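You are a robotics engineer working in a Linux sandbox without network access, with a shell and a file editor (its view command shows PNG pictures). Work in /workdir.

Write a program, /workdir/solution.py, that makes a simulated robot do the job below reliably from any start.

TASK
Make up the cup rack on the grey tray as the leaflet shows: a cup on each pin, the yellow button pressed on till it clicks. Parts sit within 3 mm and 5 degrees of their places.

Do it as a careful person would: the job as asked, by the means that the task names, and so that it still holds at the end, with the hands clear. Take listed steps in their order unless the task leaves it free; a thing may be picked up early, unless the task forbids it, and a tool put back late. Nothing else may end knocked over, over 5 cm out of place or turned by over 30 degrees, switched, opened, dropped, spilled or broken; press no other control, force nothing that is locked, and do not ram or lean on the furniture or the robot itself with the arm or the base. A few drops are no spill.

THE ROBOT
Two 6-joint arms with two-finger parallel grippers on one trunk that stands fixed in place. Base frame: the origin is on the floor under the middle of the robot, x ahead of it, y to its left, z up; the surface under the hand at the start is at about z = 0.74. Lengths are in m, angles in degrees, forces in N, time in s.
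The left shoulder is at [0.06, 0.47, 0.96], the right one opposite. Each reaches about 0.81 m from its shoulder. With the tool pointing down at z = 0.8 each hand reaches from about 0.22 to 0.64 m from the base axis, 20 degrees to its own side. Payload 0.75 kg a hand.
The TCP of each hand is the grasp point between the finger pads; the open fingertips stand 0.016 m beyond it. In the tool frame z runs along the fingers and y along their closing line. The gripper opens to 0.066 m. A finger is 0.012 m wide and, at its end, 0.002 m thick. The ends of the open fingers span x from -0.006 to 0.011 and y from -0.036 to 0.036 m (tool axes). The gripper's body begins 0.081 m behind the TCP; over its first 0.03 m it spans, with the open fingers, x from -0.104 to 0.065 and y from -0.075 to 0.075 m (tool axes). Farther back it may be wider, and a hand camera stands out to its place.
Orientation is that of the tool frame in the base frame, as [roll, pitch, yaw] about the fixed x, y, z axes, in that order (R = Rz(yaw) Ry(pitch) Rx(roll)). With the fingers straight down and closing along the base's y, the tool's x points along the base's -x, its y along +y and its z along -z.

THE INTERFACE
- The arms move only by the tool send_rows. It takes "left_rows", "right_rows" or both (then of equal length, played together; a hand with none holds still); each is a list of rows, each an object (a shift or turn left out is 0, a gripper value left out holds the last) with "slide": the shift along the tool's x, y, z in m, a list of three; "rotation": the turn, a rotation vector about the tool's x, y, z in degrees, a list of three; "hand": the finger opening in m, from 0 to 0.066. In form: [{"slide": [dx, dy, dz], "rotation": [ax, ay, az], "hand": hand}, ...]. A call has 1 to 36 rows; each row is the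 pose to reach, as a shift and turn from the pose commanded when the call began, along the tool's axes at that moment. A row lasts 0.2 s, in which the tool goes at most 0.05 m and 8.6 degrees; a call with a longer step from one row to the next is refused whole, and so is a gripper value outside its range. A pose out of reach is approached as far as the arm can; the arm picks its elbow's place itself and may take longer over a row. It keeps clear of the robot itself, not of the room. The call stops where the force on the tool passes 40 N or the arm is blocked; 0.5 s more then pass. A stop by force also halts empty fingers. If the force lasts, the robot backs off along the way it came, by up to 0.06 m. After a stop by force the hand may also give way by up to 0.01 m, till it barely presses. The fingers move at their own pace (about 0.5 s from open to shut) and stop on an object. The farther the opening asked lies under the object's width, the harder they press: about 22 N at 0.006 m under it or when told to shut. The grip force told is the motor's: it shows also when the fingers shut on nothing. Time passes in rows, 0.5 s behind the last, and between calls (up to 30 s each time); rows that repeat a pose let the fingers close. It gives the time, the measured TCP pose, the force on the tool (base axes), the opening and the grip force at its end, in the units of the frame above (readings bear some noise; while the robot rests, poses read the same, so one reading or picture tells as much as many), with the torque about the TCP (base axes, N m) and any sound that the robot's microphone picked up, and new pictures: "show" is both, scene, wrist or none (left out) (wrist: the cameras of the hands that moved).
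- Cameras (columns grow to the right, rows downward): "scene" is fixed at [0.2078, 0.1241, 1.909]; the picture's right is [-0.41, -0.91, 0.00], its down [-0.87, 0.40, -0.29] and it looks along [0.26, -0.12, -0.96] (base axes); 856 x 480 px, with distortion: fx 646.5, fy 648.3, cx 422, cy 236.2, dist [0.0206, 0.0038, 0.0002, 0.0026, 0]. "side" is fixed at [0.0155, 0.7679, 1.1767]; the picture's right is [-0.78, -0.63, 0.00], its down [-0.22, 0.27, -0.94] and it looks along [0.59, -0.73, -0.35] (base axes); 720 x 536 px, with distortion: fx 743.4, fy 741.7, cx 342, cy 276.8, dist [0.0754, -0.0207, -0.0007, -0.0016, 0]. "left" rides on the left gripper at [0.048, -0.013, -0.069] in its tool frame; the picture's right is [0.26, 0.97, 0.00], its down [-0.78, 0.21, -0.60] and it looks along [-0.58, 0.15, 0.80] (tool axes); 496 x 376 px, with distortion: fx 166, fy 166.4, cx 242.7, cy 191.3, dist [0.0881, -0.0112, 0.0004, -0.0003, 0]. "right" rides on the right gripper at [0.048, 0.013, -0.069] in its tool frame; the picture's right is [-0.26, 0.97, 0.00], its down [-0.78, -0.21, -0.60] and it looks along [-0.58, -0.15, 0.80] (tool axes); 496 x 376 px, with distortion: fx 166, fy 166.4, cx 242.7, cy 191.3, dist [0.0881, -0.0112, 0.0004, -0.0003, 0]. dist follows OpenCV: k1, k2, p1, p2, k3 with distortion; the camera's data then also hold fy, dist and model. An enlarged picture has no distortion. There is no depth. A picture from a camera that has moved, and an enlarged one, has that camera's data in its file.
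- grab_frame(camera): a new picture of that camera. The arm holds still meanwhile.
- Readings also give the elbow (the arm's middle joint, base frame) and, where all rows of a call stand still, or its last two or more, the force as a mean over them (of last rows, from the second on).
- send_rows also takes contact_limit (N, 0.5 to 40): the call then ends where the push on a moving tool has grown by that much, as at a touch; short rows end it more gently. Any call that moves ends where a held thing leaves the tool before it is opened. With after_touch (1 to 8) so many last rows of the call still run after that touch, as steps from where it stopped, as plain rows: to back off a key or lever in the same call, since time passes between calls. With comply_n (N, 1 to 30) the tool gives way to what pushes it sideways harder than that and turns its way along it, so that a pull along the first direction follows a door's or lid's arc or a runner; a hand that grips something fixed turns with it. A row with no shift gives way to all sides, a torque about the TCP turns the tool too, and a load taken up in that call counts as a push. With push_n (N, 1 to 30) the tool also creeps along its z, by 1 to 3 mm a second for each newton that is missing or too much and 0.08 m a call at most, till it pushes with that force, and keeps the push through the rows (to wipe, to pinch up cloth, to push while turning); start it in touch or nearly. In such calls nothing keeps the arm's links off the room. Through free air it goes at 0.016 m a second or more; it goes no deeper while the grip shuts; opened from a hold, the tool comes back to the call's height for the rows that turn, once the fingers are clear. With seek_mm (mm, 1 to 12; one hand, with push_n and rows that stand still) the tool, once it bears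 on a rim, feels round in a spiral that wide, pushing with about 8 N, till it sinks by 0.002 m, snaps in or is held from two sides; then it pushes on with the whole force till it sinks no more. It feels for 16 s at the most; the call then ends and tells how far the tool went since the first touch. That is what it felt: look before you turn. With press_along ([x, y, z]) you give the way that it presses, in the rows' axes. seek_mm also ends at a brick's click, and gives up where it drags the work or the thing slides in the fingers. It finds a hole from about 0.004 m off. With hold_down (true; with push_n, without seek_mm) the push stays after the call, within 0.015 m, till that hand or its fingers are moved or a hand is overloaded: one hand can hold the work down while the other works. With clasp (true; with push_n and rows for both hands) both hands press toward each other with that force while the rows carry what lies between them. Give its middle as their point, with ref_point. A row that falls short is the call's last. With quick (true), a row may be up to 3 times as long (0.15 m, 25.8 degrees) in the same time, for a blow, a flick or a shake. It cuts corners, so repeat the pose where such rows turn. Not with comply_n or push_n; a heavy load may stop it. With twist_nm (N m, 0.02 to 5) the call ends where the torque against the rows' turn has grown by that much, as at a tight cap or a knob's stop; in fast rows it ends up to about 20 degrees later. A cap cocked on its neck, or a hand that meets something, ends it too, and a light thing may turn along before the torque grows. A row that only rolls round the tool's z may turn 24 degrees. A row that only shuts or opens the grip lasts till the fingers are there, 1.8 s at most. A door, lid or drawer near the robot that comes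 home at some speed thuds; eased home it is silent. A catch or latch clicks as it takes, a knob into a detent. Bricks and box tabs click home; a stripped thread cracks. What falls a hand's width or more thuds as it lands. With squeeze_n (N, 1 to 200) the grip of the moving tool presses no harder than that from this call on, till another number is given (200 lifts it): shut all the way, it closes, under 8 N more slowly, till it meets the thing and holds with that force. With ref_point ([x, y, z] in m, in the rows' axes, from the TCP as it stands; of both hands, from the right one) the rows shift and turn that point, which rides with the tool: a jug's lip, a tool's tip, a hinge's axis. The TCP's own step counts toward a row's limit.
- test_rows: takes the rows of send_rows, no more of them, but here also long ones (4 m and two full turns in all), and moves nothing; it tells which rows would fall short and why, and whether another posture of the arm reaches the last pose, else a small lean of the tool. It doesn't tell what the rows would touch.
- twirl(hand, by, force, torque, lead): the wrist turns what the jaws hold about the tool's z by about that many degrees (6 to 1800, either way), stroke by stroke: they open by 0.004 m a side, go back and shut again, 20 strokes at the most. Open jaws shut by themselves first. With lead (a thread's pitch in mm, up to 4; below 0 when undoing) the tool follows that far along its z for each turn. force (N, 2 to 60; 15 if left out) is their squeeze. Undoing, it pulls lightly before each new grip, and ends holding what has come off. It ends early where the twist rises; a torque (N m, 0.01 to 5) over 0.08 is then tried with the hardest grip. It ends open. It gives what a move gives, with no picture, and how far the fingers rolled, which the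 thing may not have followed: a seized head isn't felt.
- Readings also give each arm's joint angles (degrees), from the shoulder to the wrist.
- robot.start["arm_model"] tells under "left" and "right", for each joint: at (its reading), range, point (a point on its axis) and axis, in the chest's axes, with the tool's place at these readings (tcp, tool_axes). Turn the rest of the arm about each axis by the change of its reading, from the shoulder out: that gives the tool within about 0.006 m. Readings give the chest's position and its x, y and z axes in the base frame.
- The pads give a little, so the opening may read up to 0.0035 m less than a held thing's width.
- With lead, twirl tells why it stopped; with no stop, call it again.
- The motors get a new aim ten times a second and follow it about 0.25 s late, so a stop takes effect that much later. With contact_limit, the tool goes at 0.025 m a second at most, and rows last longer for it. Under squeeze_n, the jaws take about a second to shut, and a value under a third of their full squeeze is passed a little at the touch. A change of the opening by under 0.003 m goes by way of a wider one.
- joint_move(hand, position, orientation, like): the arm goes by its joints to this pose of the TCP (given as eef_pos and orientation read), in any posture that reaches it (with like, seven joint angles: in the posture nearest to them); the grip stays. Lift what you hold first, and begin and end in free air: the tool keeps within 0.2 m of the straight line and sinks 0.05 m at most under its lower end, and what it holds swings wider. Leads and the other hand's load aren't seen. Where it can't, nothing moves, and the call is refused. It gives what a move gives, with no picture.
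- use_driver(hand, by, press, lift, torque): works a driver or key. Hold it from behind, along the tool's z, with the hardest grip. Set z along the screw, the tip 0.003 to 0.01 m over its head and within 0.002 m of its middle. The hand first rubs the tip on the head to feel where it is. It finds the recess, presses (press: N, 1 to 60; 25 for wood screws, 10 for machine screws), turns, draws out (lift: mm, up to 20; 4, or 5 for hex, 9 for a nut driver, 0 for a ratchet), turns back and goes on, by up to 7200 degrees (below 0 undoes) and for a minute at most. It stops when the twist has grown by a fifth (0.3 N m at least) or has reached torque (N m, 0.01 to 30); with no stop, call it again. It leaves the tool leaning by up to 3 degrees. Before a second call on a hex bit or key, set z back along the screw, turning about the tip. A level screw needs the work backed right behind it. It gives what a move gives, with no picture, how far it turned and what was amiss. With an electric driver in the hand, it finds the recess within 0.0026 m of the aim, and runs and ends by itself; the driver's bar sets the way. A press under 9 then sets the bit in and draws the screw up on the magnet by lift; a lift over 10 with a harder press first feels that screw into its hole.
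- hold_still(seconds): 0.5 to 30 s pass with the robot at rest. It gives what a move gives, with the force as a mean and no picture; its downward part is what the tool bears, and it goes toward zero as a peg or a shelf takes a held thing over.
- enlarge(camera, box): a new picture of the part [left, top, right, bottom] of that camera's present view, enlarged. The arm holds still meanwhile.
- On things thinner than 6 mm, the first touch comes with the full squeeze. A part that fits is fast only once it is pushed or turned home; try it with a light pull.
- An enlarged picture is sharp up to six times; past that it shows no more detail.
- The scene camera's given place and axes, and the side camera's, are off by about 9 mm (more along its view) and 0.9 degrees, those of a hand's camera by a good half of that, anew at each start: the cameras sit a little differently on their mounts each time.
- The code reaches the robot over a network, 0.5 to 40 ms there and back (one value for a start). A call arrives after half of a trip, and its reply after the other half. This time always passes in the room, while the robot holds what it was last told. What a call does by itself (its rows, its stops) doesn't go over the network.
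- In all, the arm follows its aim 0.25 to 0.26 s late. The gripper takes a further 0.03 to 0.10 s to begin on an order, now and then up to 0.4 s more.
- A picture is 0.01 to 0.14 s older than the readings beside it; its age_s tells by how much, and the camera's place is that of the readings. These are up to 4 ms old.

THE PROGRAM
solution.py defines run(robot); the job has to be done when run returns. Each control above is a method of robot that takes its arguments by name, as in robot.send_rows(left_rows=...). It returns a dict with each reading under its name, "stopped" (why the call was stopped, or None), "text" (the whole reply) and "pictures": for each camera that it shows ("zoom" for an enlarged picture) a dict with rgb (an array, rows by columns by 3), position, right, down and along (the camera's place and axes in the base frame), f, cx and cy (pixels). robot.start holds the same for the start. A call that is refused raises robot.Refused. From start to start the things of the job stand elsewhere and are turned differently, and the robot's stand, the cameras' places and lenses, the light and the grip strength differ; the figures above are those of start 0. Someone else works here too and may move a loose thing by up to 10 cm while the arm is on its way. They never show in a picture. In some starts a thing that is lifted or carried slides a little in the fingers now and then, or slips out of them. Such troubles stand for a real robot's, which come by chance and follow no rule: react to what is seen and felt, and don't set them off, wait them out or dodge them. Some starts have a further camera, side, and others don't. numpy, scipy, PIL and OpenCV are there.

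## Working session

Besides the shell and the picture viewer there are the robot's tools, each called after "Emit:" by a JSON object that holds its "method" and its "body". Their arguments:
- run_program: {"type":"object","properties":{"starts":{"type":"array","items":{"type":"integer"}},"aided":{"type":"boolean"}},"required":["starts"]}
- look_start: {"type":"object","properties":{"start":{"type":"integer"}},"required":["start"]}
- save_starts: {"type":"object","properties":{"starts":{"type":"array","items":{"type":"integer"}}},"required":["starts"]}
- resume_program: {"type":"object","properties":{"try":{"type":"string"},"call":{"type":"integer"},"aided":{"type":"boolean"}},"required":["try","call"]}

Start 0 reads:
time: 0.0
left_eef_pos: [0.3309, 0.1244, 1.045]
left_orientation: [179.0, -0.7, 179.8]
left_wrist_force: [0.6, -0.7, -0.4]
left_wrist_torque: [-0.05, 0.02, 0.03]
left_grip_width: 0.066
left_grip_force: 0.0
left_joint angles: [51.9, 16.9, 0.0, 70.3, 0.0, 94.1, 51.7]
left_elbow: [0.1488, 0.357, 1.23]
right_eef_pos: [0.3166, -0.7266, 1.0481]
right_orientation: [178.9, -1.1, 179.9]
right_wrist_force: [-0.9, -0.9, -0.1]
right_wrist_torque: [0.02, -0.06, 0.0]
right_grip_width: 0.066
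right_grip_force: 0.1
right_joint angles: [-45.0, 1.7, 0.0, 90.2, -0.1, 89.7, -44.9]
right_elbow: [0.1091, -0.5181, 1.2582]
chest position: [-0.0, 0.0, 0.9599]
chest axes: [[1.0, 0.0004, 0.0], [-0.0004, 1.0, 0.0], [0.0, 0.0, 1.0]]
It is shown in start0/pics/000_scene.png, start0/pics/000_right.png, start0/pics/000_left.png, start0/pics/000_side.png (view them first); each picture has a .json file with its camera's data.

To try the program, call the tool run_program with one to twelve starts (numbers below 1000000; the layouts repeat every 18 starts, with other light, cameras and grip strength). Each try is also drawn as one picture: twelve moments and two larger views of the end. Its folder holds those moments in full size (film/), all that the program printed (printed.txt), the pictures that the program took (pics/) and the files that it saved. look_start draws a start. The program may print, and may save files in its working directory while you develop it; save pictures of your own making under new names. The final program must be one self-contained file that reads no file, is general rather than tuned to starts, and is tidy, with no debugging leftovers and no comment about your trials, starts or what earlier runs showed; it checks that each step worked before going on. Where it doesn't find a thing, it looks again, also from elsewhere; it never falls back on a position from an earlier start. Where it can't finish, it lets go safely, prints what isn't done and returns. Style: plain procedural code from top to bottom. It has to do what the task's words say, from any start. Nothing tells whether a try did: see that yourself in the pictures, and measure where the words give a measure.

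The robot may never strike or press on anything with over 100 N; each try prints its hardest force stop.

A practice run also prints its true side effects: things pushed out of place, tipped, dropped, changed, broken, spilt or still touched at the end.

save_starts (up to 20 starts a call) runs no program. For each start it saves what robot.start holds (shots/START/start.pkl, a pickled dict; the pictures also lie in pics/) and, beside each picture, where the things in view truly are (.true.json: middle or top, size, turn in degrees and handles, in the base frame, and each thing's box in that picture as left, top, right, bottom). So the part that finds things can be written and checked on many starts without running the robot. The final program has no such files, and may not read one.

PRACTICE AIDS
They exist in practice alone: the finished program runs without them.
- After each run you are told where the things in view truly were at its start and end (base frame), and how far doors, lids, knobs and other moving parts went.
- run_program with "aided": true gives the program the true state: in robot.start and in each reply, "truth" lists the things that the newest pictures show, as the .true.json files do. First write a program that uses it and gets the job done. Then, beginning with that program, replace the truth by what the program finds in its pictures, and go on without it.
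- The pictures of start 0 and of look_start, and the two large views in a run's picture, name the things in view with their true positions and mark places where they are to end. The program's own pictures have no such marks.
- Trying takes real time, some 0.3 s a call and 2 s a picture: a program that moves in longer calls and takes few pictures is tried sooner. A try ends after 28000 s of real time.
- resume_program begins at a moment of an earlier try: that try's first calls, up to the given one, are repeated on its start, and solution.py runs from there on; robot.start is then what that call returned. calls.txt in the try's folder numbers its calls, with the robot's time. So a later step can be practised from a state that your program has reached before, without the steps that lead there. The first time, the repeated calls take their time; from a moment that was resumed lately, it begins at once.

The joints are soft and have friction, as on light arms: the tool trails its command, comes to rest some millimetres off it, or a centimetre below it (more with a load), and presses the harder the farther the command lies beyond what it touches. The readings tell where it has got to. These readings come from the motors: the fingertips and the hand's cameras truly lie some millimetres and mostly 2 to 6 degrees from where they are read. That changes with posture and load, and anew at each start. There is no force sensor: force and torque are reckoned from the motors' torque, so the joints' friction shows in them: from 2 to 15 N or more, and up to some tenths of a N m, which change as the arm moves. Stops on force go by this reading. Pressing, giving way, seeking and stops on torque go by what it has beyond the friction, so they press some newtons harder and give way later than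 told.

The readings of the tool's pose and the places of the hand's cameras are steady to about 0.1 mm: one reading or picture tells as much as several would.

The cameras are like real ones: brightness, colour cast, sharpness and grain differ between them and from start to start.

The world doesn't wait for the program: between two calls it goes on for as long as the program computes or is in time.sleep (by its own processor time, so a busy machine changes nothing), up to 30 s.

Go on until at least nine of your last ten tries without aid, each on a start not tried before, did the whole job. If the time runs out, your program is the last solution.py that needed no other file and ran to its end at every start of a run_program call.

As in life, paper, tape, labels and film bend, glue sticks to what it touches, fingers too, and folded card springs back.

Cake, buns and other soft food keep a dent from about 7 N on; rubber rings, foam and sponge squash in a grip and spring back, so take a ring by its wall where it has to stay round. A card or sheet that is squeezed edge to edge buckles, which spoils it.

```bash
cd /workdir; ls -laR . | head -60; nproc; free -g; python3 -c "import cv2, scipy, numpy, PIL; print(cv2.__version__, scipy.__version__, numpy.__version__, PIL.__version__)"; python3 --version; pip list 2>/dev/null
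```

```text
.:
total 16
drwxr-xr-x  4 agent agent 4096 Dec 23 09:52 .
drwxr-xr-x 22 root  root  4096 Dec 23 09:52 ..
drwxr-xr-x  2 agent agent 4096 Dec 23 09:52 pics
drwxr-xr-x  3 agent agent 4096 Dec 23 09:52 start0

./pics:
total 8
drwxr-xr-x 2 agent agent 4096 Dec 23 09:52 .
drwxr-xr-x 4 agent agent 4096 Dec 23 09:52 ..

./start0:
total 12
drwxr-xr-x 3 agent agent 4096 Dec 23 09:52 .
drwxr-xr-x 4 agent agent 4096 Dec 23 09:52 ..
drwxr-xr-x 2 agent agent 4096 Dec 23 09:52 pics

./start0/pics:
total 1512
drwxr-xr-x 2 agent agent   4096 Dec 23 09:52 .
drwxr-xr-x 3 agent agent   4096 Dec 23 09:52 ..
-rw-r--r-- 1 agent agent    275 Jan  1  1970 000_left.json
-rw-r--r-- 1 agent agent 218234 Jan  1  1970 000_left.png
-rw-r--r-- 1 agent agent    275 Jan  1  1970 000_right.json
-rw-r--r-- 1 agent agent 229708 Jan  1  1970 000_right.png
-rw-r--r-- 1 agent agent    275 Jan  1  1970 000_scene.json
-rw-r--r-- 1 agent agent 514184 Jan  1  1970 000_scene.png
-rw-r--r-- 1 agent agent    279 Jan  1  1970 000_side.json
-rw-r--r-- 1 agent agent 552932 Jan  1  1970 000_side.png
2
               total        used        free      shared  buff/cache   available
Mem:               3           0           3           0           0           3
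Swap:              0           0           0
4.12.0 1.16.1 2.3.5 12.3.0
Python 3.13.15
```

View /workdir/start0/pics/000_scene.png

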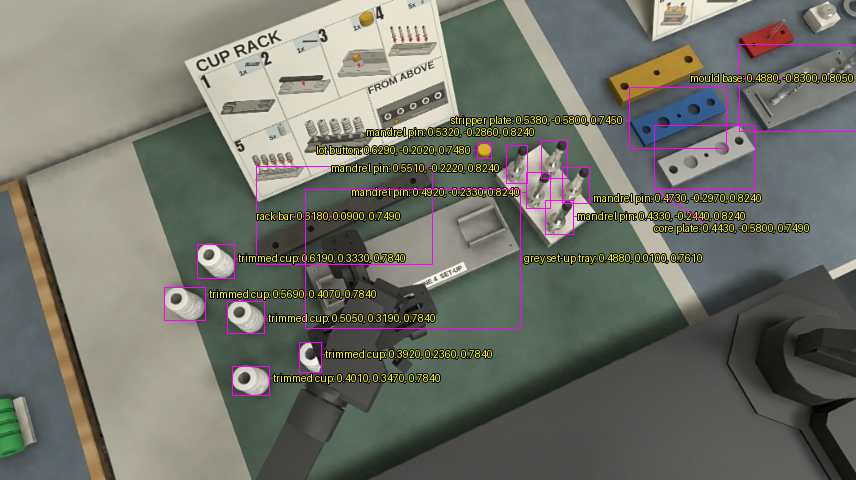

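View /workdir/start0/pics/000_side.png

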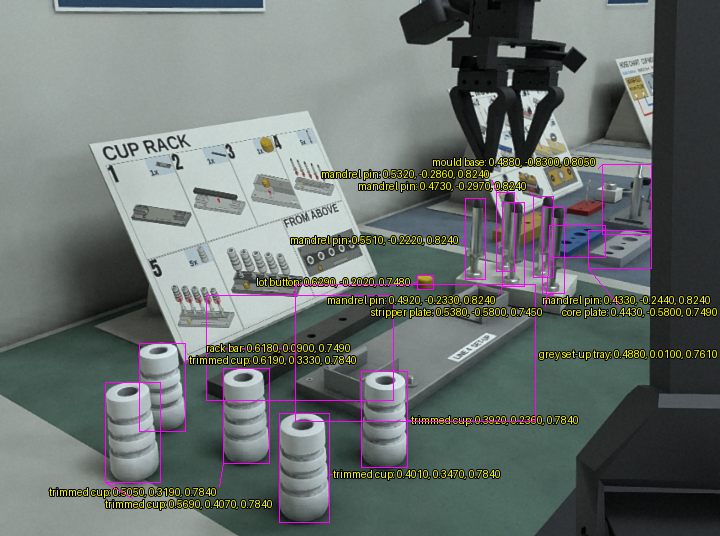

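View /workdir/start0/pics/000_left.png

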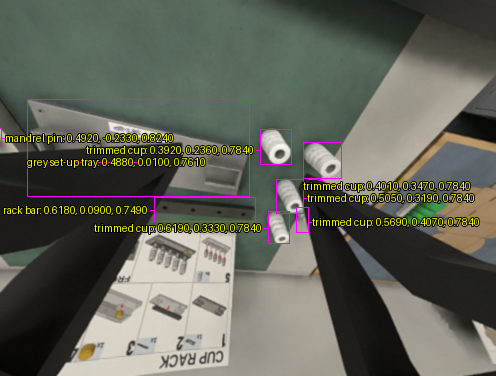

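View /workdir/start0/pics/000_right.png

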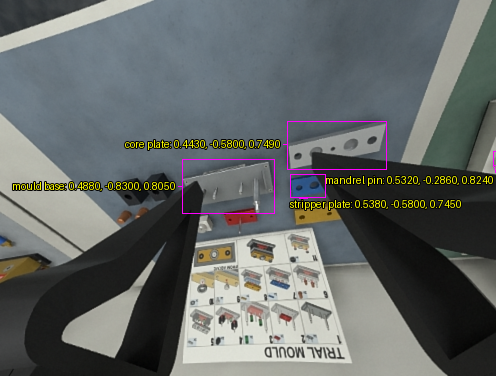

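Emit:
{"method": "save_starts", "body": {"starts": [0,1,2,3,4,5,6,7,8,9,10,11,12,13,14,15,16,17]}}

```text
shots/0: start.pkl, pics/000_scene.true.json, pics/000_right.true.json, pics/000_left.true.json, pics/000_side.true.json
shots/1: start.pkl, pics/000_scene.true.json, pics/000_right.true.json, pics/000_left.true.json, pics/000_side.true.json
shots/2: start.pkl, pics/000_scene.true.json, pics/000_right.true.json, pics/000_left.true.json, pics/000_side.true.json
shots/3: start.pkl, pics/000_scene.true.json, pics/000_right.true.json, pics/000_left.true.json, pics/000_side.true.json
shots/4: start.pkl, pics/000_scene.true.json, pics/000_right.true.json, pics/000_left.true.json, pics/000_side.true.json
shots/5: start.pkl, pics/000_scene.true.json, pics/000_right.true.json, pics/000_left.true.json, pics/000_side.true.json
shots/6: start.pkl, pics/000_scene.true.json, pics/000_right.true.json, pics/000_left.true.json, pics/000_side.true.json
shots/7: start.pkl, pics/000_scene.true.json, pics/000_right.true.json, pics/000_left.true.json, pics/000_side.true.json
shots/8: start.pkl, pics/000_scene.true.json, pics/000_right.true.json, pics/000_left.true.json, pics/000_side.true.json
shots/9: start.pkl, pics/000_scene.true.json, pics/000_right.true.json, pics/000_left.true.json, pics/000_side.true.json
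shots/10: start.pkl, pics/000_scene.true.json, pics/000_right.true.json, pics/000_left.true.json, pics/000_side.true.json
shots/11: start.pkl, pics/000_scene.true.json, pics/000_right.true.json, pics/000_left.true.json, pics/000_side.true.json
shots/12: start.pkl, pics/000_scene.true.json, pics/000_right.true.json, pics/000_left.true.json, pics/000_side.true.json
shots/13: start.pkl, pics/000_scene.true.json, pics/000_right.true.json, pics/000_left.true.json, pics/000_side.true.json
shots/14: start.pkl, pics/000_scene.true.json, pics/000_right.true.json, pics/000_left.true.json, pics/000_side.true.json
shots/15: start.pkl, pics/000_scene.true.json, pics/000_right.true.json, pics/000_left.true.json, pics/000_side.true.json
shots/16: start.pkl, pics/000_scene.true.json, pics/000_right.true.json, pics/000_left.true.json, pics/000_side.true.json
shots/17: start.pkl, pics/000_scene.true.json, pics/000_right.true.json, pics/000_left.true.json, pics/000_side.true.json
```

```bash
cd /workdir; cat start0/pics/*.json; ls -R shots | head -40
```

```text
{"position": [0.2841, 0.1116, 1.1151], "right": [-0.2532, 0.9672, 0.0211], "down": [0.7838, 0.1923, 0.5904], "along": [0.567, 0.166, -0.8068], "f": 166.0, "cx": 242.7, "cy": 191.3, "fy": 166.4, "dist": [0.0881, -0.0112, 0.0004, -0.0003, 0], "model": "radial", "age_s": 0.097}{"position": [0.2704, -0.7151, 1.1189], "right": [0.258, 0.966, 0.015], "down": [0.7869, -0.2192, 0.5769], "along": [0.5606, -0.137, -0.8167], "f": 166.0, "cx": 242.7, "cy": 191.3, "fy": 166.4, "dist": [0.0881, -0.0112, 0.0004, -0.0003, 0], "model": "radial", "age_s": 0.121}{"position": [0.2078, 0.1241, 1.909], "right": [-0.4147, -0.9099, 0.0], "down": [-0.8721, 0.3975, -0.2855], "along": [0.2598, -0.1184, -0.9584], "f": 646.5, "cx": 422.0, "cy": 236.2, "fy":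 648.3, "dist": [0.0206, 0.0038, 0.0002, 0.0026, 0], "model": "radial", "age_s": 0.118}{"position": [0.0155, 0.7679, 1.1767], "right": [-0.7799, -0.6259, 0.0], "down": [-0.2166, 0.2699, -0.9382], "along": [0.5872, -0.7317, -0.3461], "f": 743.4, "cx": 342.0, "cy": 276.8, "fy": 741.7, "dist": [0.0754, -0.0207, -0.0007, -0.0016, 0], "model": "radial", "age_s": 0.098}shots:
0
1
10
11
12
13
14
15
16
17
2
3
4
5
6
7
8
9

shots/0:
pics
start.pkl

shots/0/pics:
000_left.json
000_left.png
000_left.true.json
000_right.json
000_right.png
000_right.true.json
000_scene.json
000_scene.png
000_scene.true.json
000_side.json
000_side.png
000_side.true.json

shots/1:
pics
```

```bash
cd /workdir; cat shots/0/pics/000_scene.true.json; echo; python3 -c "
import pickle
d=pickle.load(open('shots/0/start.pkl','rb'))
for k,v in d.items():
    if k=='pictures':
        for c,p in v.items(): print(c,{kk:(vv.shape if kk=='rgb' else vv) for kk,vv in p.items()})
    else: print(k,repr(v))
"
```

```text
{"time_s": 0.0, "things": [{"name": "rack bar", "centre": [0.618, 0.09, 0.749], "size": [0.34, 0.04, 0.018], "yaw": -88.0, "tilt": 0, "foot_top_z": [0.74, 0.758], "box": [256, 166, 432, 264]}, {"name": "mandrel pin", "centre": [0.433, -0.244, 0.824], "size": [0.03, 0.03, 0.143], "yaw": -79.0, "tilt": 0, "foot_top_z": [0.753, 0.896], "box": [545, 200, 573, 234]}, {"name": "trimmed cup", "centre": [0.619, 0.333, 0.784], "size": [0.046, 0.046, 0.088], "yaw": -4.0, "tilt": 0, "foot_top_z": [0.74, 0.828], "box": [197, 244, 234, 278]}, {"name": "mandrel pin", "centre": [0.492, -0.233, 0.824], "size": [0.03, 0.03, 0.143], "yaw": -79.0, "tilt": 0, "foot_top_z": [0.753, 0.896], "box": [526, 172, 550, 208]}, {"name": "trimmed cup", "centre": [0.392, 0.236, 0.784], "size": [0.046, 0.046, 0.088], "yaw": -3.0, "tilt":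 0, "foot_top_z": [0.74, 0.828], "box": [299, 342, 321, 372]}, {"name": "mandrel pin", "centre": [0.551, -0.222, 0.824], "size": [0.03, 0.03, 0.143], "yaw": -79.0, "tilt": 0, "foot_top_z": [0.753, 0.896], "box": [506, 145, 527, 183]}, {"name": "trimmed cup", "centre": [0.505, 0.319, 0.784], "size": [0.046, 0.046, 0.088], "yaw": 114.0, "tilt": 0, "foot_top_z": [0.74, 0.828], "box": [227, 301, 264, 333]}, {"name": "mandrel pin", "centre": [0.473, -0.297, 0.824], "size": [0.03, 0.03, 0.143], "yaw": -79.0, "tilt": 0, "foot_top_z": [0.753, 0.896], "box": [562, 167, 589, 203]}, {"name": "trimmed cup", "centre": [0.401, 0.347, 0.784], "size": [0.046, 0.046, 0.088], "yaw": 14.0, "tilt": 0, "foot_top_z": [0.74, 0.828], "box": [232, 366, 269, 395]}, {"name": "mandrel pin", "centre": [0.532, -0.286, 0.824], "size": [0.03, 0.03, 0.143], "yaw": -79.0, "tilt": 0, "foot_top_z": [0.753, 0.896], "box": [541, 140, 567, 178]}, {"name": "trimmed cup", "centre": [0.569, 0.407, 0.784], "size": [0.046, 0.046, 0.088], "yaw": 164.0, "tilt": 0, "foot_top_z": [0.74, 0.828], "box": [164, 287, 205, 320]}, {"name": "lot button", "centre": [0.629, -0.202, 0.748], "size": [0.026, 0.026, 0.016], "yaw": -2.0, "tilt": 0, "foot_top_z": [0.74, 0.756], "box": [477, 143, 491, 158]}, {"name": "grey set-up tray", "centre": [0.488, 0.01, 0.761], "size": [0.37, 0.13, 0.042], "yaw": -90.0, "tilt": 0, "foot_top_z": [0.74, 0.782], "box": [305, 189, 520, 328]}, {"name": "mould base", "centre": [0.488, -0.83, 0.805], "size": [0.224, 0.092, 0.13], "yaw": -90.0, "tilt": 0, "foot_top_z": [0.74, 0.87], "box": [739, 44, 867, 131]}, {"name": "core plate", "centre": [0.443, -0.58, 0.749], "size": [0.18, 0.056, 0.018], "yaw": -90.0, "tilt": 0, "foot_top_z": [0.74, 0.758], "box": [654, 125, 755, 189]}, {"name": "stripper plate",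 "centre": [0.538, -0.58, 0.745], "size": [0.18, 0.056, 0.01], "yaw": -90.0, "tilt": 0, "foot_top_z": [0.74, 0.75], "box": [629, 87, 726, 148]}]}
stopped None
text 'time: 0.0\nleft_eef_pos: [0.3309, 0.1244, 1.045]\nleft_orientation: [179.0, -0.7, 179.8]\nleft_wrist_force: [0.6, -0.7, -0.4]\nleft_wrist_torque: [-0.05, 0.02, 0.03]\nleft_grip_width: 0.066\nleft_grip_force: 0.0\nleft_joint angles: [51.9, 16.9, 0.0, 70.3, 0.0, 94.1, 51.7]\nleft_elbow: [0.1488, 0.357, 1.23]\nright_eef_pos: [0.3166, -0.7266, 1.0481]\nright_orientation: [178.9, -1.1, 179.9]\nright_wrist_force: [-0.9, -0.9, -0.1]\nright_wrist_torque: [0.02, -0.06, 0.0]\nright_grip_width: 0.066\nright_grip_force: 0.1\nright_joint angles: [-45.0, 1.7, 0.0, 90.2, -0.1, 89.7, -44.9]\nright_elbow: [0.1091, -0.5181, 1.2582]\nchest position: [-0.0, 0.0, 0.9599]\nchest axes: [[1.0, 0.0004, 0.0], [-0.0004, 1.0, 0.0], [0.0, 0.0, 1.0]]'
time 0.0
left_eef_pos [0.3309, 0.1244, 1.045]
left_orientation [179.0, -0.7, 179.8]
left_wrist_force [0.6, -0.7, -0.4]
left_wrist_torque [-0.05, 0.02, 0.03]
left_grip_width 0.066
left_grip_force 0.0
left_joint angles [51.9, 16.9, 0.0, 70.3, 0.0, 94.1, 51.7]
left_elbow [0.1488, 0.357, 1.23]
right_eef_pos [0.3166, -0.7266, 1.0481]
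right_orientation [178.9, -1.1, 179.9]
right_wrist_force [-0.9, -0.9, -0.1]
right_wrist_torque [0.02, -0.06, 0.0]
right_grip_width 0.066
right_grip_force 0.1
right_joint angles [-45.0, 1.7, 0.0, 90.2, -0.1, 89.7, -44.9]
right_elbow [0.1091, -0.5181, 1.2582]
chest position [-0.0, 0.0, 0.9599]
chest axes [[1.0, 0.0004, 0.0], [-0.0004, 1.0, 0.0], [0.0, 0.0, 1.0]]
scene {'position': array([0.2078, 0.1241, 1.909 ]), 'right': array([-0.4147, -0.9099,  0.    ]), 'down': array([-0.8721,  0.3975, -0.2855]), 'along': array([ 0.2598, -0.1184, -0.9584]), 'f': 646.5, 'cx': 422.0, 'cy': 236.2, 'fy': 648.3, 'dist': array([0.0206, 0.0038, 0.0002, 0.0026, 0.    ]), 'model': 'radial', 'age_s': 0.118, 'rgb': (480, 856, 3)}
right {'position': array([ 0.2704, -0.7151,  1.1189]), 'right': array([0.258, 0.966, 0.015]), 'down': array([ 0.7869, -0.2192,  0.5769]), 'along': array([ 0.5606, -0.137 , -0.8167]), 'f': 166.0, 'cx': 242.7, 'cy': 191.3, 'fy': 166.4, 'dist': array([ 0.0881, -0.0112,  0.0004, -0.0003,  0.    ]), 'model': 'radial', 'age_s': 0.121, 'rgb': (376, 496, 3)}
left {'position': array([0.2841, 0.1116, 1.1151]), 'right': array([-0.2532,  0.9672,  0.0211]), 'down': array([0.7838, 0.1923, 0.5904]), 'along': array([ 0.567 ,  0.166 , -0.8068]), 'f': 166.0, 'cx': 242.7, 'cy': 191.3, 'fy': 166.4, 'dist': array([ 0.0881, -0.0112,  0.0004, -0.0003,  0.    ]), 'model': 'radial', 'age_s': 0.097, 'rgb': (376, 496, 3)}
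side {'position': array([0.0155, 0.7679, 1.1767]), 'right': array([-0.7799, -0.6259,  0.    ]), 'down': array([-0.2166,  0.2699, -0.9382]), 'along': array([ 0.5872, -0.7317, -0.3461]), 'f': 743.4, 'cx': 342.0, 'cy': 276.8, 'fy': 741.7, 'dist': array([ 0.0754, -0.0207, -0.0007, -0.0016,  0.    ]), 'model': 'radial', 'age_s': 0.098, 'rgb': (536, 720, 3)}
arm_model {'left': {'at': [51.92, 16.87, 0.0, 70.27, 0.03, 94.1, 51.68], 'range': [[-175.0, 175.0], [-104.0, 70.0], [0.0, 0.0], [2.0, 178.0], [-175.0, 175.0], [-105.0, 126.0], [-175.0, 175.0]], 'point': [[0.06, 0.47, -0.0481], [0.06, 0.47, 0.0], [0.06, 0.47, 0.0], [0.1489, 0.3566, 0.2698], [0.272, 0.1994, 0.2798], [0.3336, 0.1207, 0.2847], [0.3322, 0.1225, 0.18]], 'axis': [[0.0, 0.0, -1.0], [0.7872, 0.6167, 0.0], [0.0, 0.0, 0.0], [0.7872, 0.6167, 0.0], [-0.616, 0.7862, -0.0498], [0.7872, 0.6167, -0.0005], [0.0137, -0.0168, 0.9998]], 'slides': [False, False, False, False, False, False, False], 'tcp': [0.331, 0.1241, 0.085], 'tool_axes': [[-0.9999, 0.0034, 0.013], [0.0036, 0.9999, 0.0167], [-0.0129, 0.0168, -0.9998]]}, 'right': {'at': [-45.03, 1.71, 0.0, 90.24, -0.05, 89.66, -44.91], 'range': [[-175.0, 175.0], [-104.0, 70.0], [0.0, 0.0], [2.0, 178.0], [-175.0, 175.0], [-105.0, 126.0], [-175.0, 175.0]], 'point': [[0.06, -0.47, -0.048], [0.06, -0.47, 0.0], [0.06, -0.47, 0.0], [0.1084, -0.5184, 0.2981], [0.2497, -0.6598, 0.2913], [0.3203, -0.7305, 0.2879], [0.3182, -0.7285, 0.1832]], 'axis': [[0.0, 0.0, 1.0], [0.7074, 0.7068, 0.0], [0.0, 0.0, 0.0], [0.7074, 0.7068, 0.0], [0.7064, -0.707, -0.0341], [0.7074, 0.7068, -0.0009], [-0.0205, 0.0193, -0.9996]], 'slides': [False, False, False, False, False, False, False], 'tcp': [0.3163, -0.7267, 0.0882], 'tool_axes': [[-0.9998, 0.0026, 0.0197], [0.0029, 0.9998, 0.0192], [-0.0197, 0.0193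, -0.9996]]}}
```

Emit:
{"method": "look_start", "body": {"start": 1}}

```text
time: 0.0
left_eef_pos: [0.3514, 0.0254, 0.9533]
left_orientation: [178.9, -0.8, 179.7]
left_wrist_force: [0.1, -0.3, -0.2]
left_wrist_torque: [-0.01, -0.03, 0.01]
left_grip_width: 0.066
left_grip_force: 0.0
left_joint angles: [56.7, 39.4, 0.0, 50.8, 0.0, 91.2, 56.4]
left_elbow: [0.1901, 0.272, 1.1539]
right_eef_pos: [0.4228, -0.4081, 1.0166]
right_orientation: [-179.8, -1.1, -179.8]
right_wrist_force: [-0.6, 0.3, -0.1]
right_wrist_torque: [0.0, 0.02, -0.03]
right_grip_width: 0.066
right_grip_force: 0.0
right_joint angles: [9.6, 2.9, 0.0, 94.8, 0.0, 83.4, 9.4]
right_elbow: [0.1339, -0.4579, 1.2571]
chest position: [0.0, -0.0001, 0.96]
chest axes: [[1.0, 0.0, 0.0], [0.0, 1.0, 0.0], [0.0, 0.0, 1.0]]
pictures: runs/002_start1/pics/000_scene.png, runs/002_start1/pics/000_right.png, runs/002_start1/pics/000_left.png, runs/002_start1/pics/000_side.png
```

```bash
cd /workdir; mkdir -p dev; cat > dev/mont.py <<'E'
import sys, cv2, numpy as np
def mont(ims, cols, scale=1.0):
    ims=[cv2.imread(i) if isinstance(i,str) else i for i in ims]
    ims=[cv2.resize(i,None,fx=scale,fy=scale,interpolation=cv2.INTER_AREA if scale<1 else cv2.INTER_CUBIC) for i in ims]
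    h=max(i.shape[0] for i in ims); w=max(i.shape[1] for i in ims)
    rows=(len(ims)+cols-1)//cols
    out=np.zeros((rows*h,cols*w,3),np.uint8)
    for k,i in enumerate(ims):
        out[k//cols*h:k//cols*h+i.shape[0],k%cols*w:k%cols*w+i.shape[1]]=i
    return out
if __name__=='__main__':
    cv2.imwrite(sys.argv[1],mont(sys.argv[4:],int(sys.argv[2]),float(sys.argv[3])))
E
python3 dev/mont.py dev/a.png 3 0.75 shots/{0,1,2,3,4,5,6,7,8}/pics/000_scene.png;python3 dev/mont.py dev/b.png 3 0.75 shots/{9,10,11,12,13,14,15,16,17}/pics/000_scene.png
python3 - <<'E'
import json,pickle
for s in range(18):
    d=pickle.load(open(f'shots/{s}/start.pkl','rb'))
    th={}
    t=json.load(open(f'shots/{s}/pics/000_scene.true.json'))['things']
    print(s,d['left_eef_pos'],d['right_eef_pos'],list(d['pictures']), d['pictures']['scene']['position'], d['pictures']['scene']['along'],d['pictures']['scene']['f'])
    for n in ['grey set-up tray','rack bar','lot button','mandrel pin','trimmed cup']:
        print('   ',n,[(x['centre'],x['yaw']) if n in('grey set-up tray','rack bar') else x['centre'][:2] for x in t if x['name']==n], set(tuple(x['size']) for x in t if x['name']==n))
E
```

```text
0 [0.3309, 0.1244, 1.045] [0.3166, -0.7266, 1.0481] ['scene', 'right', 'left', 'side'] [0.2078 0.1241 1.909 ] [ 0.2598 -0.1184 -0.9584] 646.5
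    grey set-up tray [([0.488, 0.01, 0.761], -90.0)] {(0.37, 0.13, 0.042)}
    rack bar [([0.618, 0.09, 0.749], -88.0)] {(0.34, 0.04, 0.018)}
    lot button [[0.629, -0.202]] {(0.026, 0.026, 0.016)}
    mandrel pin [[0.433, -0.244], [0.492, -0.233], [0.551, -0.222], [0.473, -0.297], [0.532, -0.286]] {(0.03, 0.03, 0.143)}
    trimmed cup [[0.619, 0.333], [0.392, 0.236], [0.505, 0.319], [0.401, 0.347], [0.569, 0.407]] {(0.046, 0.046, 0.088)}
1 [0.3514, 0.0254, 0.9533] [0.4228, -0.4081, 1.0166] ['scene', 'right', 'left', 'side'] [ 9.6800e-02 -7.0000e-04  1.7766e+00] [ 0.2099 -0.1479 -0.9665] 396.0
    grey set-up tray [([0.488, -0.14, 0.761], -90.0)] {(0.37, 0.13, 0.042)}
    rack bar [([0.628, -0.213, 0.749], -96.0)] {(0.34, 0.04, 0.018)}
    lot button [[0.332, -0.333]] {(0.026, 0.026, 0.016)}
    mandrel pin [[0.4, -0.465], [0.453, -0.438], [0.507, -0.411], [0.453, -0.505], [0.507, -0.478]] {(0.03, 0.03, 0.143)}
    trimmed cup [[0.573, 0.107], [0.299, -0.189], [0.289, 0.182], [0.463, 0.203], [0.656, 0.112]] {(0.046, 0.046, 0.088)}
2 [0.4762, 0.3396, 0.9832] [0.3693, -0.6592, 1.0262] ['scene', 'right', 'left', 'side'] [0.0898 0.1122 2.0385] [ 0.2268  0.0739 -0.9711] 641.0
    grey set-up tray [([0.488, 0.21, 0.761], -90.0)] {(0.37, 0.13, 0.042)}
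    rack bar [([0.64, 0.188, 0.749], -94.0)] {(0.34, 0.04, 0.018)}
    lot button [[0.391, 0.149]] {(0.026, 0.026, 0.016)}
    mandrel pin [[0.426, -0.056], [0.486, -0.061], [0.546, -0.065], [0.451, -0.119], [0.511, -0.123]] {(0.03, 0.03, 0.143)}
    trimmed cup [[0.356, 0.218], [0.531, 0.438], [0.282, 0.27], [0.666, 0.514], [0.643, 0.647]] {(0.046, 0.046, 0.088)}
3 [0.3509, 0.0283, 0.9536] [0.354, -0.2219, 1.0027] ['scene', 'right', 'left', 'side'] [ 0.2766 -0.0307  1.7904] [ 0.1891 -0.0683 -0.9796] 544.3
    grey set-up tray [([0.488, -0.09, 0.761], -90.0)] {(0.37, 0.13, 0.042)}
    rack bar [([0.657, -0.103, 0.749], -91.0)] {(0.34, 0.04, 0.018)}
    lot button [[0.442, -0.471]] {(0.026, 0.026, 0.016)}
    mandrel pin [[0.461, -0.327], [0.52, -0.336], [0.579, -0.346], [0.481, -0.391], [0.54, -0.4]] {(0.03, 0.03, 0.143)}
    trimmed cup [[0.453, 0.319], [0.242, 0.151], [0.695, 0.211], [0.585, 0.185], [0.654, 0.115]] {(0.046, 0.046, 0.088)}
4 [0.342, 0.0888, 1.0189] [0.2977, -0.7435, 1.0306] ['scene', 'right', 'left', 'side'] [ 0.0477 -0.2898  1.9441] [ 0.3738  0.2391 -0.8962] 646.5
    grey set-up tray [([0.488, -0.04, 0.761], -90.0)] {(0.37, 0.13, 0.042)}
    rack bar [([0.305, 0.052, 0.749], 103.0)] {(0.34, 0.04, 0.018)}
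    lot button [[0.331, -0.301]] {(0.026, 0.026, 0.016)}
    mandrel pin [[0.51, -0.319], [0.567, -0.302], [0.625, -0.286], [0.555, -0.368], [0.613, -0.352]] {(0.03, 0.03, 0.143)}
    trimmed cup [[0.685, 0.372], [0.438, 0.199], [0.588, 0.365], [0.405, 0.351], [0.545, 0.263]] {(0.046, 0.046, 0.088)}
5 [0.2765, 0.0878, 1.079] [0.3647, -0.2029, 1.0159] ['scene', 'right', 'left', 'side'] [0.2182 0.2976 1.743 ] [ 0.2462 -0.2978 -0.9223] 412.4
    grey set-up tray [([0.488, 0.01, 0.761], -90.0)] {(0.37, 0.13, 0.042)}
    rack bar [([0.625, 0.072, 0.749], -92.0)] {(0.34, 0.04, 0.018)}
    lot button [[0.383, -0.173]] {(0.026, 0.026, 0.016)}
    mandrel pin [[0.507, -0.23], [0.558, -0.261], [0.609, -0.292], [0.501, -0.296], [0.552, -0.328]] {(0.03, 0.03, 0.143)}
    trimmed cup [[0.664, 0.358], [0.58, 0.426], [0.451, 0.327], [0.527, 0.329], [0.307, 0.366]] {(0.046, 0.046, 0.088)}
6 [0.3514, 0.0229, 0.9916] [0.4172, -0.3606, 0.9808] ['scene', 'right', 'left', 'side'] [ 0.2967 -0.0797  1.7648] [ 0.2128 -0.0184 -0.9769] 540.7
    grey set-up tray [([0.538, -0.09, 0.761], -90.0)] {(0.37, 0.13, 0.042)}
    rack bar [([0.668, -0.135, 0.749], -96.0)] {(0.34, 0.04, 0.018)}
    lot button [[0.439, -0.327]] {(0.026, 0.026, 0.016)}
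    mandrel pin [[0.533, -0.407], [0.586, -0.379], [0.639, -0.351], [0.587, -0.446], [0.64, -0.418]] {(0.03, 0.03, 0.143)}
    trimmed cup [[0.365, -0.056], [0.46, 0.304], [0.474, 0.202], [0.561, 0.235], [0.343, 0.07]] {(0.046, 0.046, 0.088)}
7 [0.3741, 0.652, 1.042] [0.4024, -0.3038, 0.9993] ['scene', 'right', 'left', 'side'] [ 0.6249 -0.0951  1.9249] [-0.1739  0.0458 -0.9837] 567.5
    grey set-up tray [] set()
    rack bar [([0.618, -0.09, 0.749], -99.0)] {(0.34, 0.04, 0.018)}
    lot button [[0.345, -0.227]] {(0.026, 0.026, 0.016)}
    mandrel pin [[0.562, -0.358], [0.617, -0.383], [0.671, -0.408], [0.565, -0.425], [0.619, -0.45]] {(0.03, 0.03, 0.143)}
    trimmed cup [[0.34, 0.117], [0.727, 0.196], [0.483, 0.377], [0.482, 0.273], [0.601, 0.198]] {(0.046, 0.046, 0.088)}
8 [0.2766, 0.0866, 1.0567] [0.3139, -0.1631, 1.0622] ['scene', 'right', 'left', 'side'] [ 0.2266 -0.1555  1.7906] [ 0.2379  0.1441 -0.9605] 482.9
    grey set-up tray [([0.488, 0.01, 0.761], -90.0)] {(0.37, 0.13, 0.042)}
    rack bar [([0.641, 0.253, 0.749], 90.0)] {(0.34, 0.04, 0.018)}
    lot button [[0.674, -0.173]] {(0.026, 0.026, 0.016)}
    mandrel pin [[0.395, -0.239], [0.455, -0.244], [0.515, -0.249], [0.42, -0.301], [0.48, -0.306]] {(0.03, 0.03, 0.143)}
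    trimmed cup [[0.495, 0.378], [0.426, 0.369], [0.318, -0.027], [0.631, 0.02], [0.339, 0.29]] {(0.046, 0.046, 0.088)}
9 [0.3288, 0.1302, 1.0445] [0.3096, -0.7336, 1.0535] ['scene', 'right', 'left', 'side'] [ 0.1859 -0.4271  1.9163] [ 0.2565  0.3772 -0.8899] 646.5
    grey set-up tray [([0.488, 0.01, 0.761], -90.0)] {(0.37, 0.13, 0.042)}
    rack bar [([0.621, 0.071, 0.749], 81.0)] {(0.34, 0.04, 0.018)}
    lot button [[0.599, -0.39]] {(0.026, 0.026, 0.016)}
    mandrel pin [[0.508, -0.231], [0.566, -0.247], [0.624, -0.263], [0.521, -0.297], [0.579, -0.313]] {(0.03, 0.03, 0.143)}
    trimmed cup [[0.436, 0.308], [0.513, 0.439], [0.529, 0.296], [0.557, 0.369], [0.357, 0.187]] {(0.046, 0.046, 0.088)}
10 [0.3519, -0.005, 0.9526] [0.432, -0.377, 0.9768] ['scene', 'right', 'left', 'side'] [ 0.0459 -0.0416  1.7381] [ 0.3331 -0.0399 -0.942 ] 476.2
    grey set-up tray [([0.488, -0.09, 0.761], -90.0)] {(0.37, 0.13, 0.042)}
    rack bar [([0.633, -0.147, 0.749], -98.0)] {(0.34, 0.04, 0.018)}
    lot button [[0.391, -0.218]] {(0.026, 0.026, 0.016)}
    mandrel pin [[0.407, -0.338], [0.465, -0.35], [0.524, -0.362], [0.424, -0.403], [0.483, -0.415]] {(0.03, 0.03, 0.143)}
    trimmed cup [[0.645, 0.128], [0.504, 0.202], [0.285, 0.089], [0.542, 0.348], [0.722, 0.25]] {(0.046, 0.046, 0.088)}
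11 [0.3422, 0.0884, 1.0328] [0.2631, -0.7692, 0.9871] ['scene', 'right', 'left', 'side'] [0.6729 0.0465 2.2708] [-0.186  -0.0823 -0.9791] 646.5
    grey set-up tray [([0.488, -0.09, 0.761], -90.0)] {(0.37, 0.13, 0.042)}
    rack bar [([0.648, -0.087, 0.749], -87.0)] {(0.34, 0.04, 0.018)}
    lot button [[0.76, -0.389]] {(0.026, 0.026, 0.016)}
    mandrel pin [[0.442, -0.349], [0.501, -0.334], [0.559, -0.32], [0.486, -0.4], [0.544, -0.385]] {(0.03, 0.03, 0.143)}
    trimmed cup [[0.41, 0.164], [0.31, 0.147], [0.483, 0.284], [0.409, 0.257], [0.584, 0.234]] {(0.046, 0.046, 0.088)}
12 [0.3251, 0.1392, 1.0324] [0.3693, -0.1944, 1.0017] ['scene', 'right', 'left', 'side'] [0.7398 0.0448 1.7831] [-0.311  -0.0325 -0.9499] 607.5
    grey set-up tray [([0.488, 0.01, 0.761], -90.0)] {(0.37, 0.13, 0.042)}
    rack bar [([0.657, 0.232, 0.749], 86.0)] {(0.34, 0.04, 0.018)}
    lot button [[0.464, -0.38]] {(0.026, 0.026, 0.016)}
    mandrel pin [[0.433, -0.223], [0.492, -0.23], [0.552, -0.237], [0.456, -0.286], [0.515, -0.293]] {(0.03, 0.03, 0.143)}
    trimmed cup [[0.308, 0.3], [0.283, 0.083], [0.457, 0.271], [0.322, 0.413], [0.379, 0.119]] {(0.046, 0.046, 0.088)}
13 [0.3457, 0.0687, 1.0325] [0.427, -0.354, 1.0116] ['scene', 'right', 'left', 'side'] [0.2343 0.139  1.8069] [ 0.2167 -0.2301 -0.9487] 427.6
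    grey set-up tray [([0.488, -0.09, 0.761], -90.0)] {(0.37, 0.13, 0.042)}
    rack bar [([0.645, -0.12, 0.749], -86.0)] {(0.34, 0.04, 0.018)}
    lot button [[0.388, -0.313]] {(0.026, 0.026, 0.016)}
    mandrel pin [[0.48, -0.373], [0.539, -0.361], [0.598, -0.35], [0.521, -0.426], [0.58, -0.414]] {(0.03, 0.03, 0.143)}
    trimmed cup [[0.471, 0.214], [0.378, 0.204], [0.347, 0.312], [0.562, 0.139], [0.624, 0.216]] {(0.046, 0.046, 0.088)}
14 [0.311, 0.1704, 1.068] [0.334, -0.1124, 1.036] ['scene', 'right', 'left', 'side'] [0.5678 0.2703 1.7808] [-0.1536 -0.1827 -0.9711] 422.1
    grey set-up tray [([0.488, 0.11, 0.761], -90.0)] {(0.37, 0.13, 0.042)}
    rack bar [([0.638, 0.184, 0.749], -88.0)] {(0.34, 0.04, 0.018)}
    lot button [[0.624, -0.017]] {(0.026, 0.026, 0.016)}
    mandrel pin [[0.443, -0.229], [0.497, -0.203], [0.55, -0.176], [0.496, -0.27], [0.55, -0.243]] {(0.03, 0.03, 0.143)}
    trimmed cup [[0.28, 0.25], [0.358, 0.402], [0.373, 0.296], [0.505, 0.534], [0.723, 0.355]] {(0.046, 0.046, 0.088)}
15 [0.3496, 0.0417, 0.9864] [0.3558, -0.3446, 1.0303] ['scene', 'right', 'left', 'side'] [0.2297 0.0238 1.8298] [ 0.134  -0.1089 -0.985 ] 411.1
    grey set-up tray [([0.488, -0.09, 0.761], -90.0)] {(0.37, 0.13, 0.042)}
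    rack bar [([0.631, -0.083, 0.749], -92.0)] {(0.34, 0.04, 0.018)}
    lot button [[0.309, -0.208]] {(0.026, 0.026, 0.016)}
    mandrel pin [[0.43, -0.366], [0.482, -0.396], [0.534, -0.426], [0.426, -0.433], [0.478, -0.463]] {(0.03, 0.03, 0.143)}
    trimmed cup [[0.499, 0.386], [0.522, 0.22], [0.398, 0.271], [0.337, -0.007], [0.643, 0.143]] {(0.046, 0.046, 0.088)}
16 [0.3517, 0.0245, 0.9861] [0.2415, -0.7786, 1.0334] ['scene', 'right', 'left', 'side'] [ 0.6981 -0.1852  1.9329] [-0.2576 -0.0203 -0.966 ] 606.7
    grey set-up tray [([0.488, -0.14, 0.761], -90.0)] {(0.37, 0.13, 0.042)}
    rack bar [([0.614, -0.084, 0.749], -88.0)] {(0.34, 0.04, 0.018)}
    lot button [[0.361, -0.268]] {(0.026, 0.026, 0.016)}
    mandrel pin [[0.534, -0.401], [0.591, -0.421], [0.647, -0.441], [0.543, -0.468], [0.599, -0.488]] {(0.03, 0.03, 0.143)}
    trimmed cup [[0.284, -0.108], [0.354, 0.232], [0.582, 0.267], [0.497, 0.121], [0.373, 0.001]] {(0.046, 0.046, 0.088)}
17 [0.3139, 0.1634, 1.0619] [0.3454, -0.6909, 0.9731] ['scene', 'right', 'left', 'side'] [ 0.1209 -0.1681  1.9507] [ 0.35    0.2479 -0.9034] 646.5
    grey set-up tray [([0.538, 0.16, 0.761], -90.0)] {(0.37, 0.13, 0.042)}
    rack bar [([0.695, 0.19, 0.749], -85.0)] {(0.34, 0.04, 0.018)}
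    lot button [[0.523, -0.278]] {(0.026, 0.026, 0.016)}
    mandrel pin [[0.469, -0.093], [0.529, -0.09], [0.589, -0.088], [0.502, -0.152], [0.562, -0.149]] {(0.03, 0.03, 0.143)}
    trimmed cup [[0.639, 0.517], [0.521, 0.525], [0.373, 0.131], [0.278, 0.284], [0.641, 0.427]] {(0.046, 0.046, 0.088)}
```

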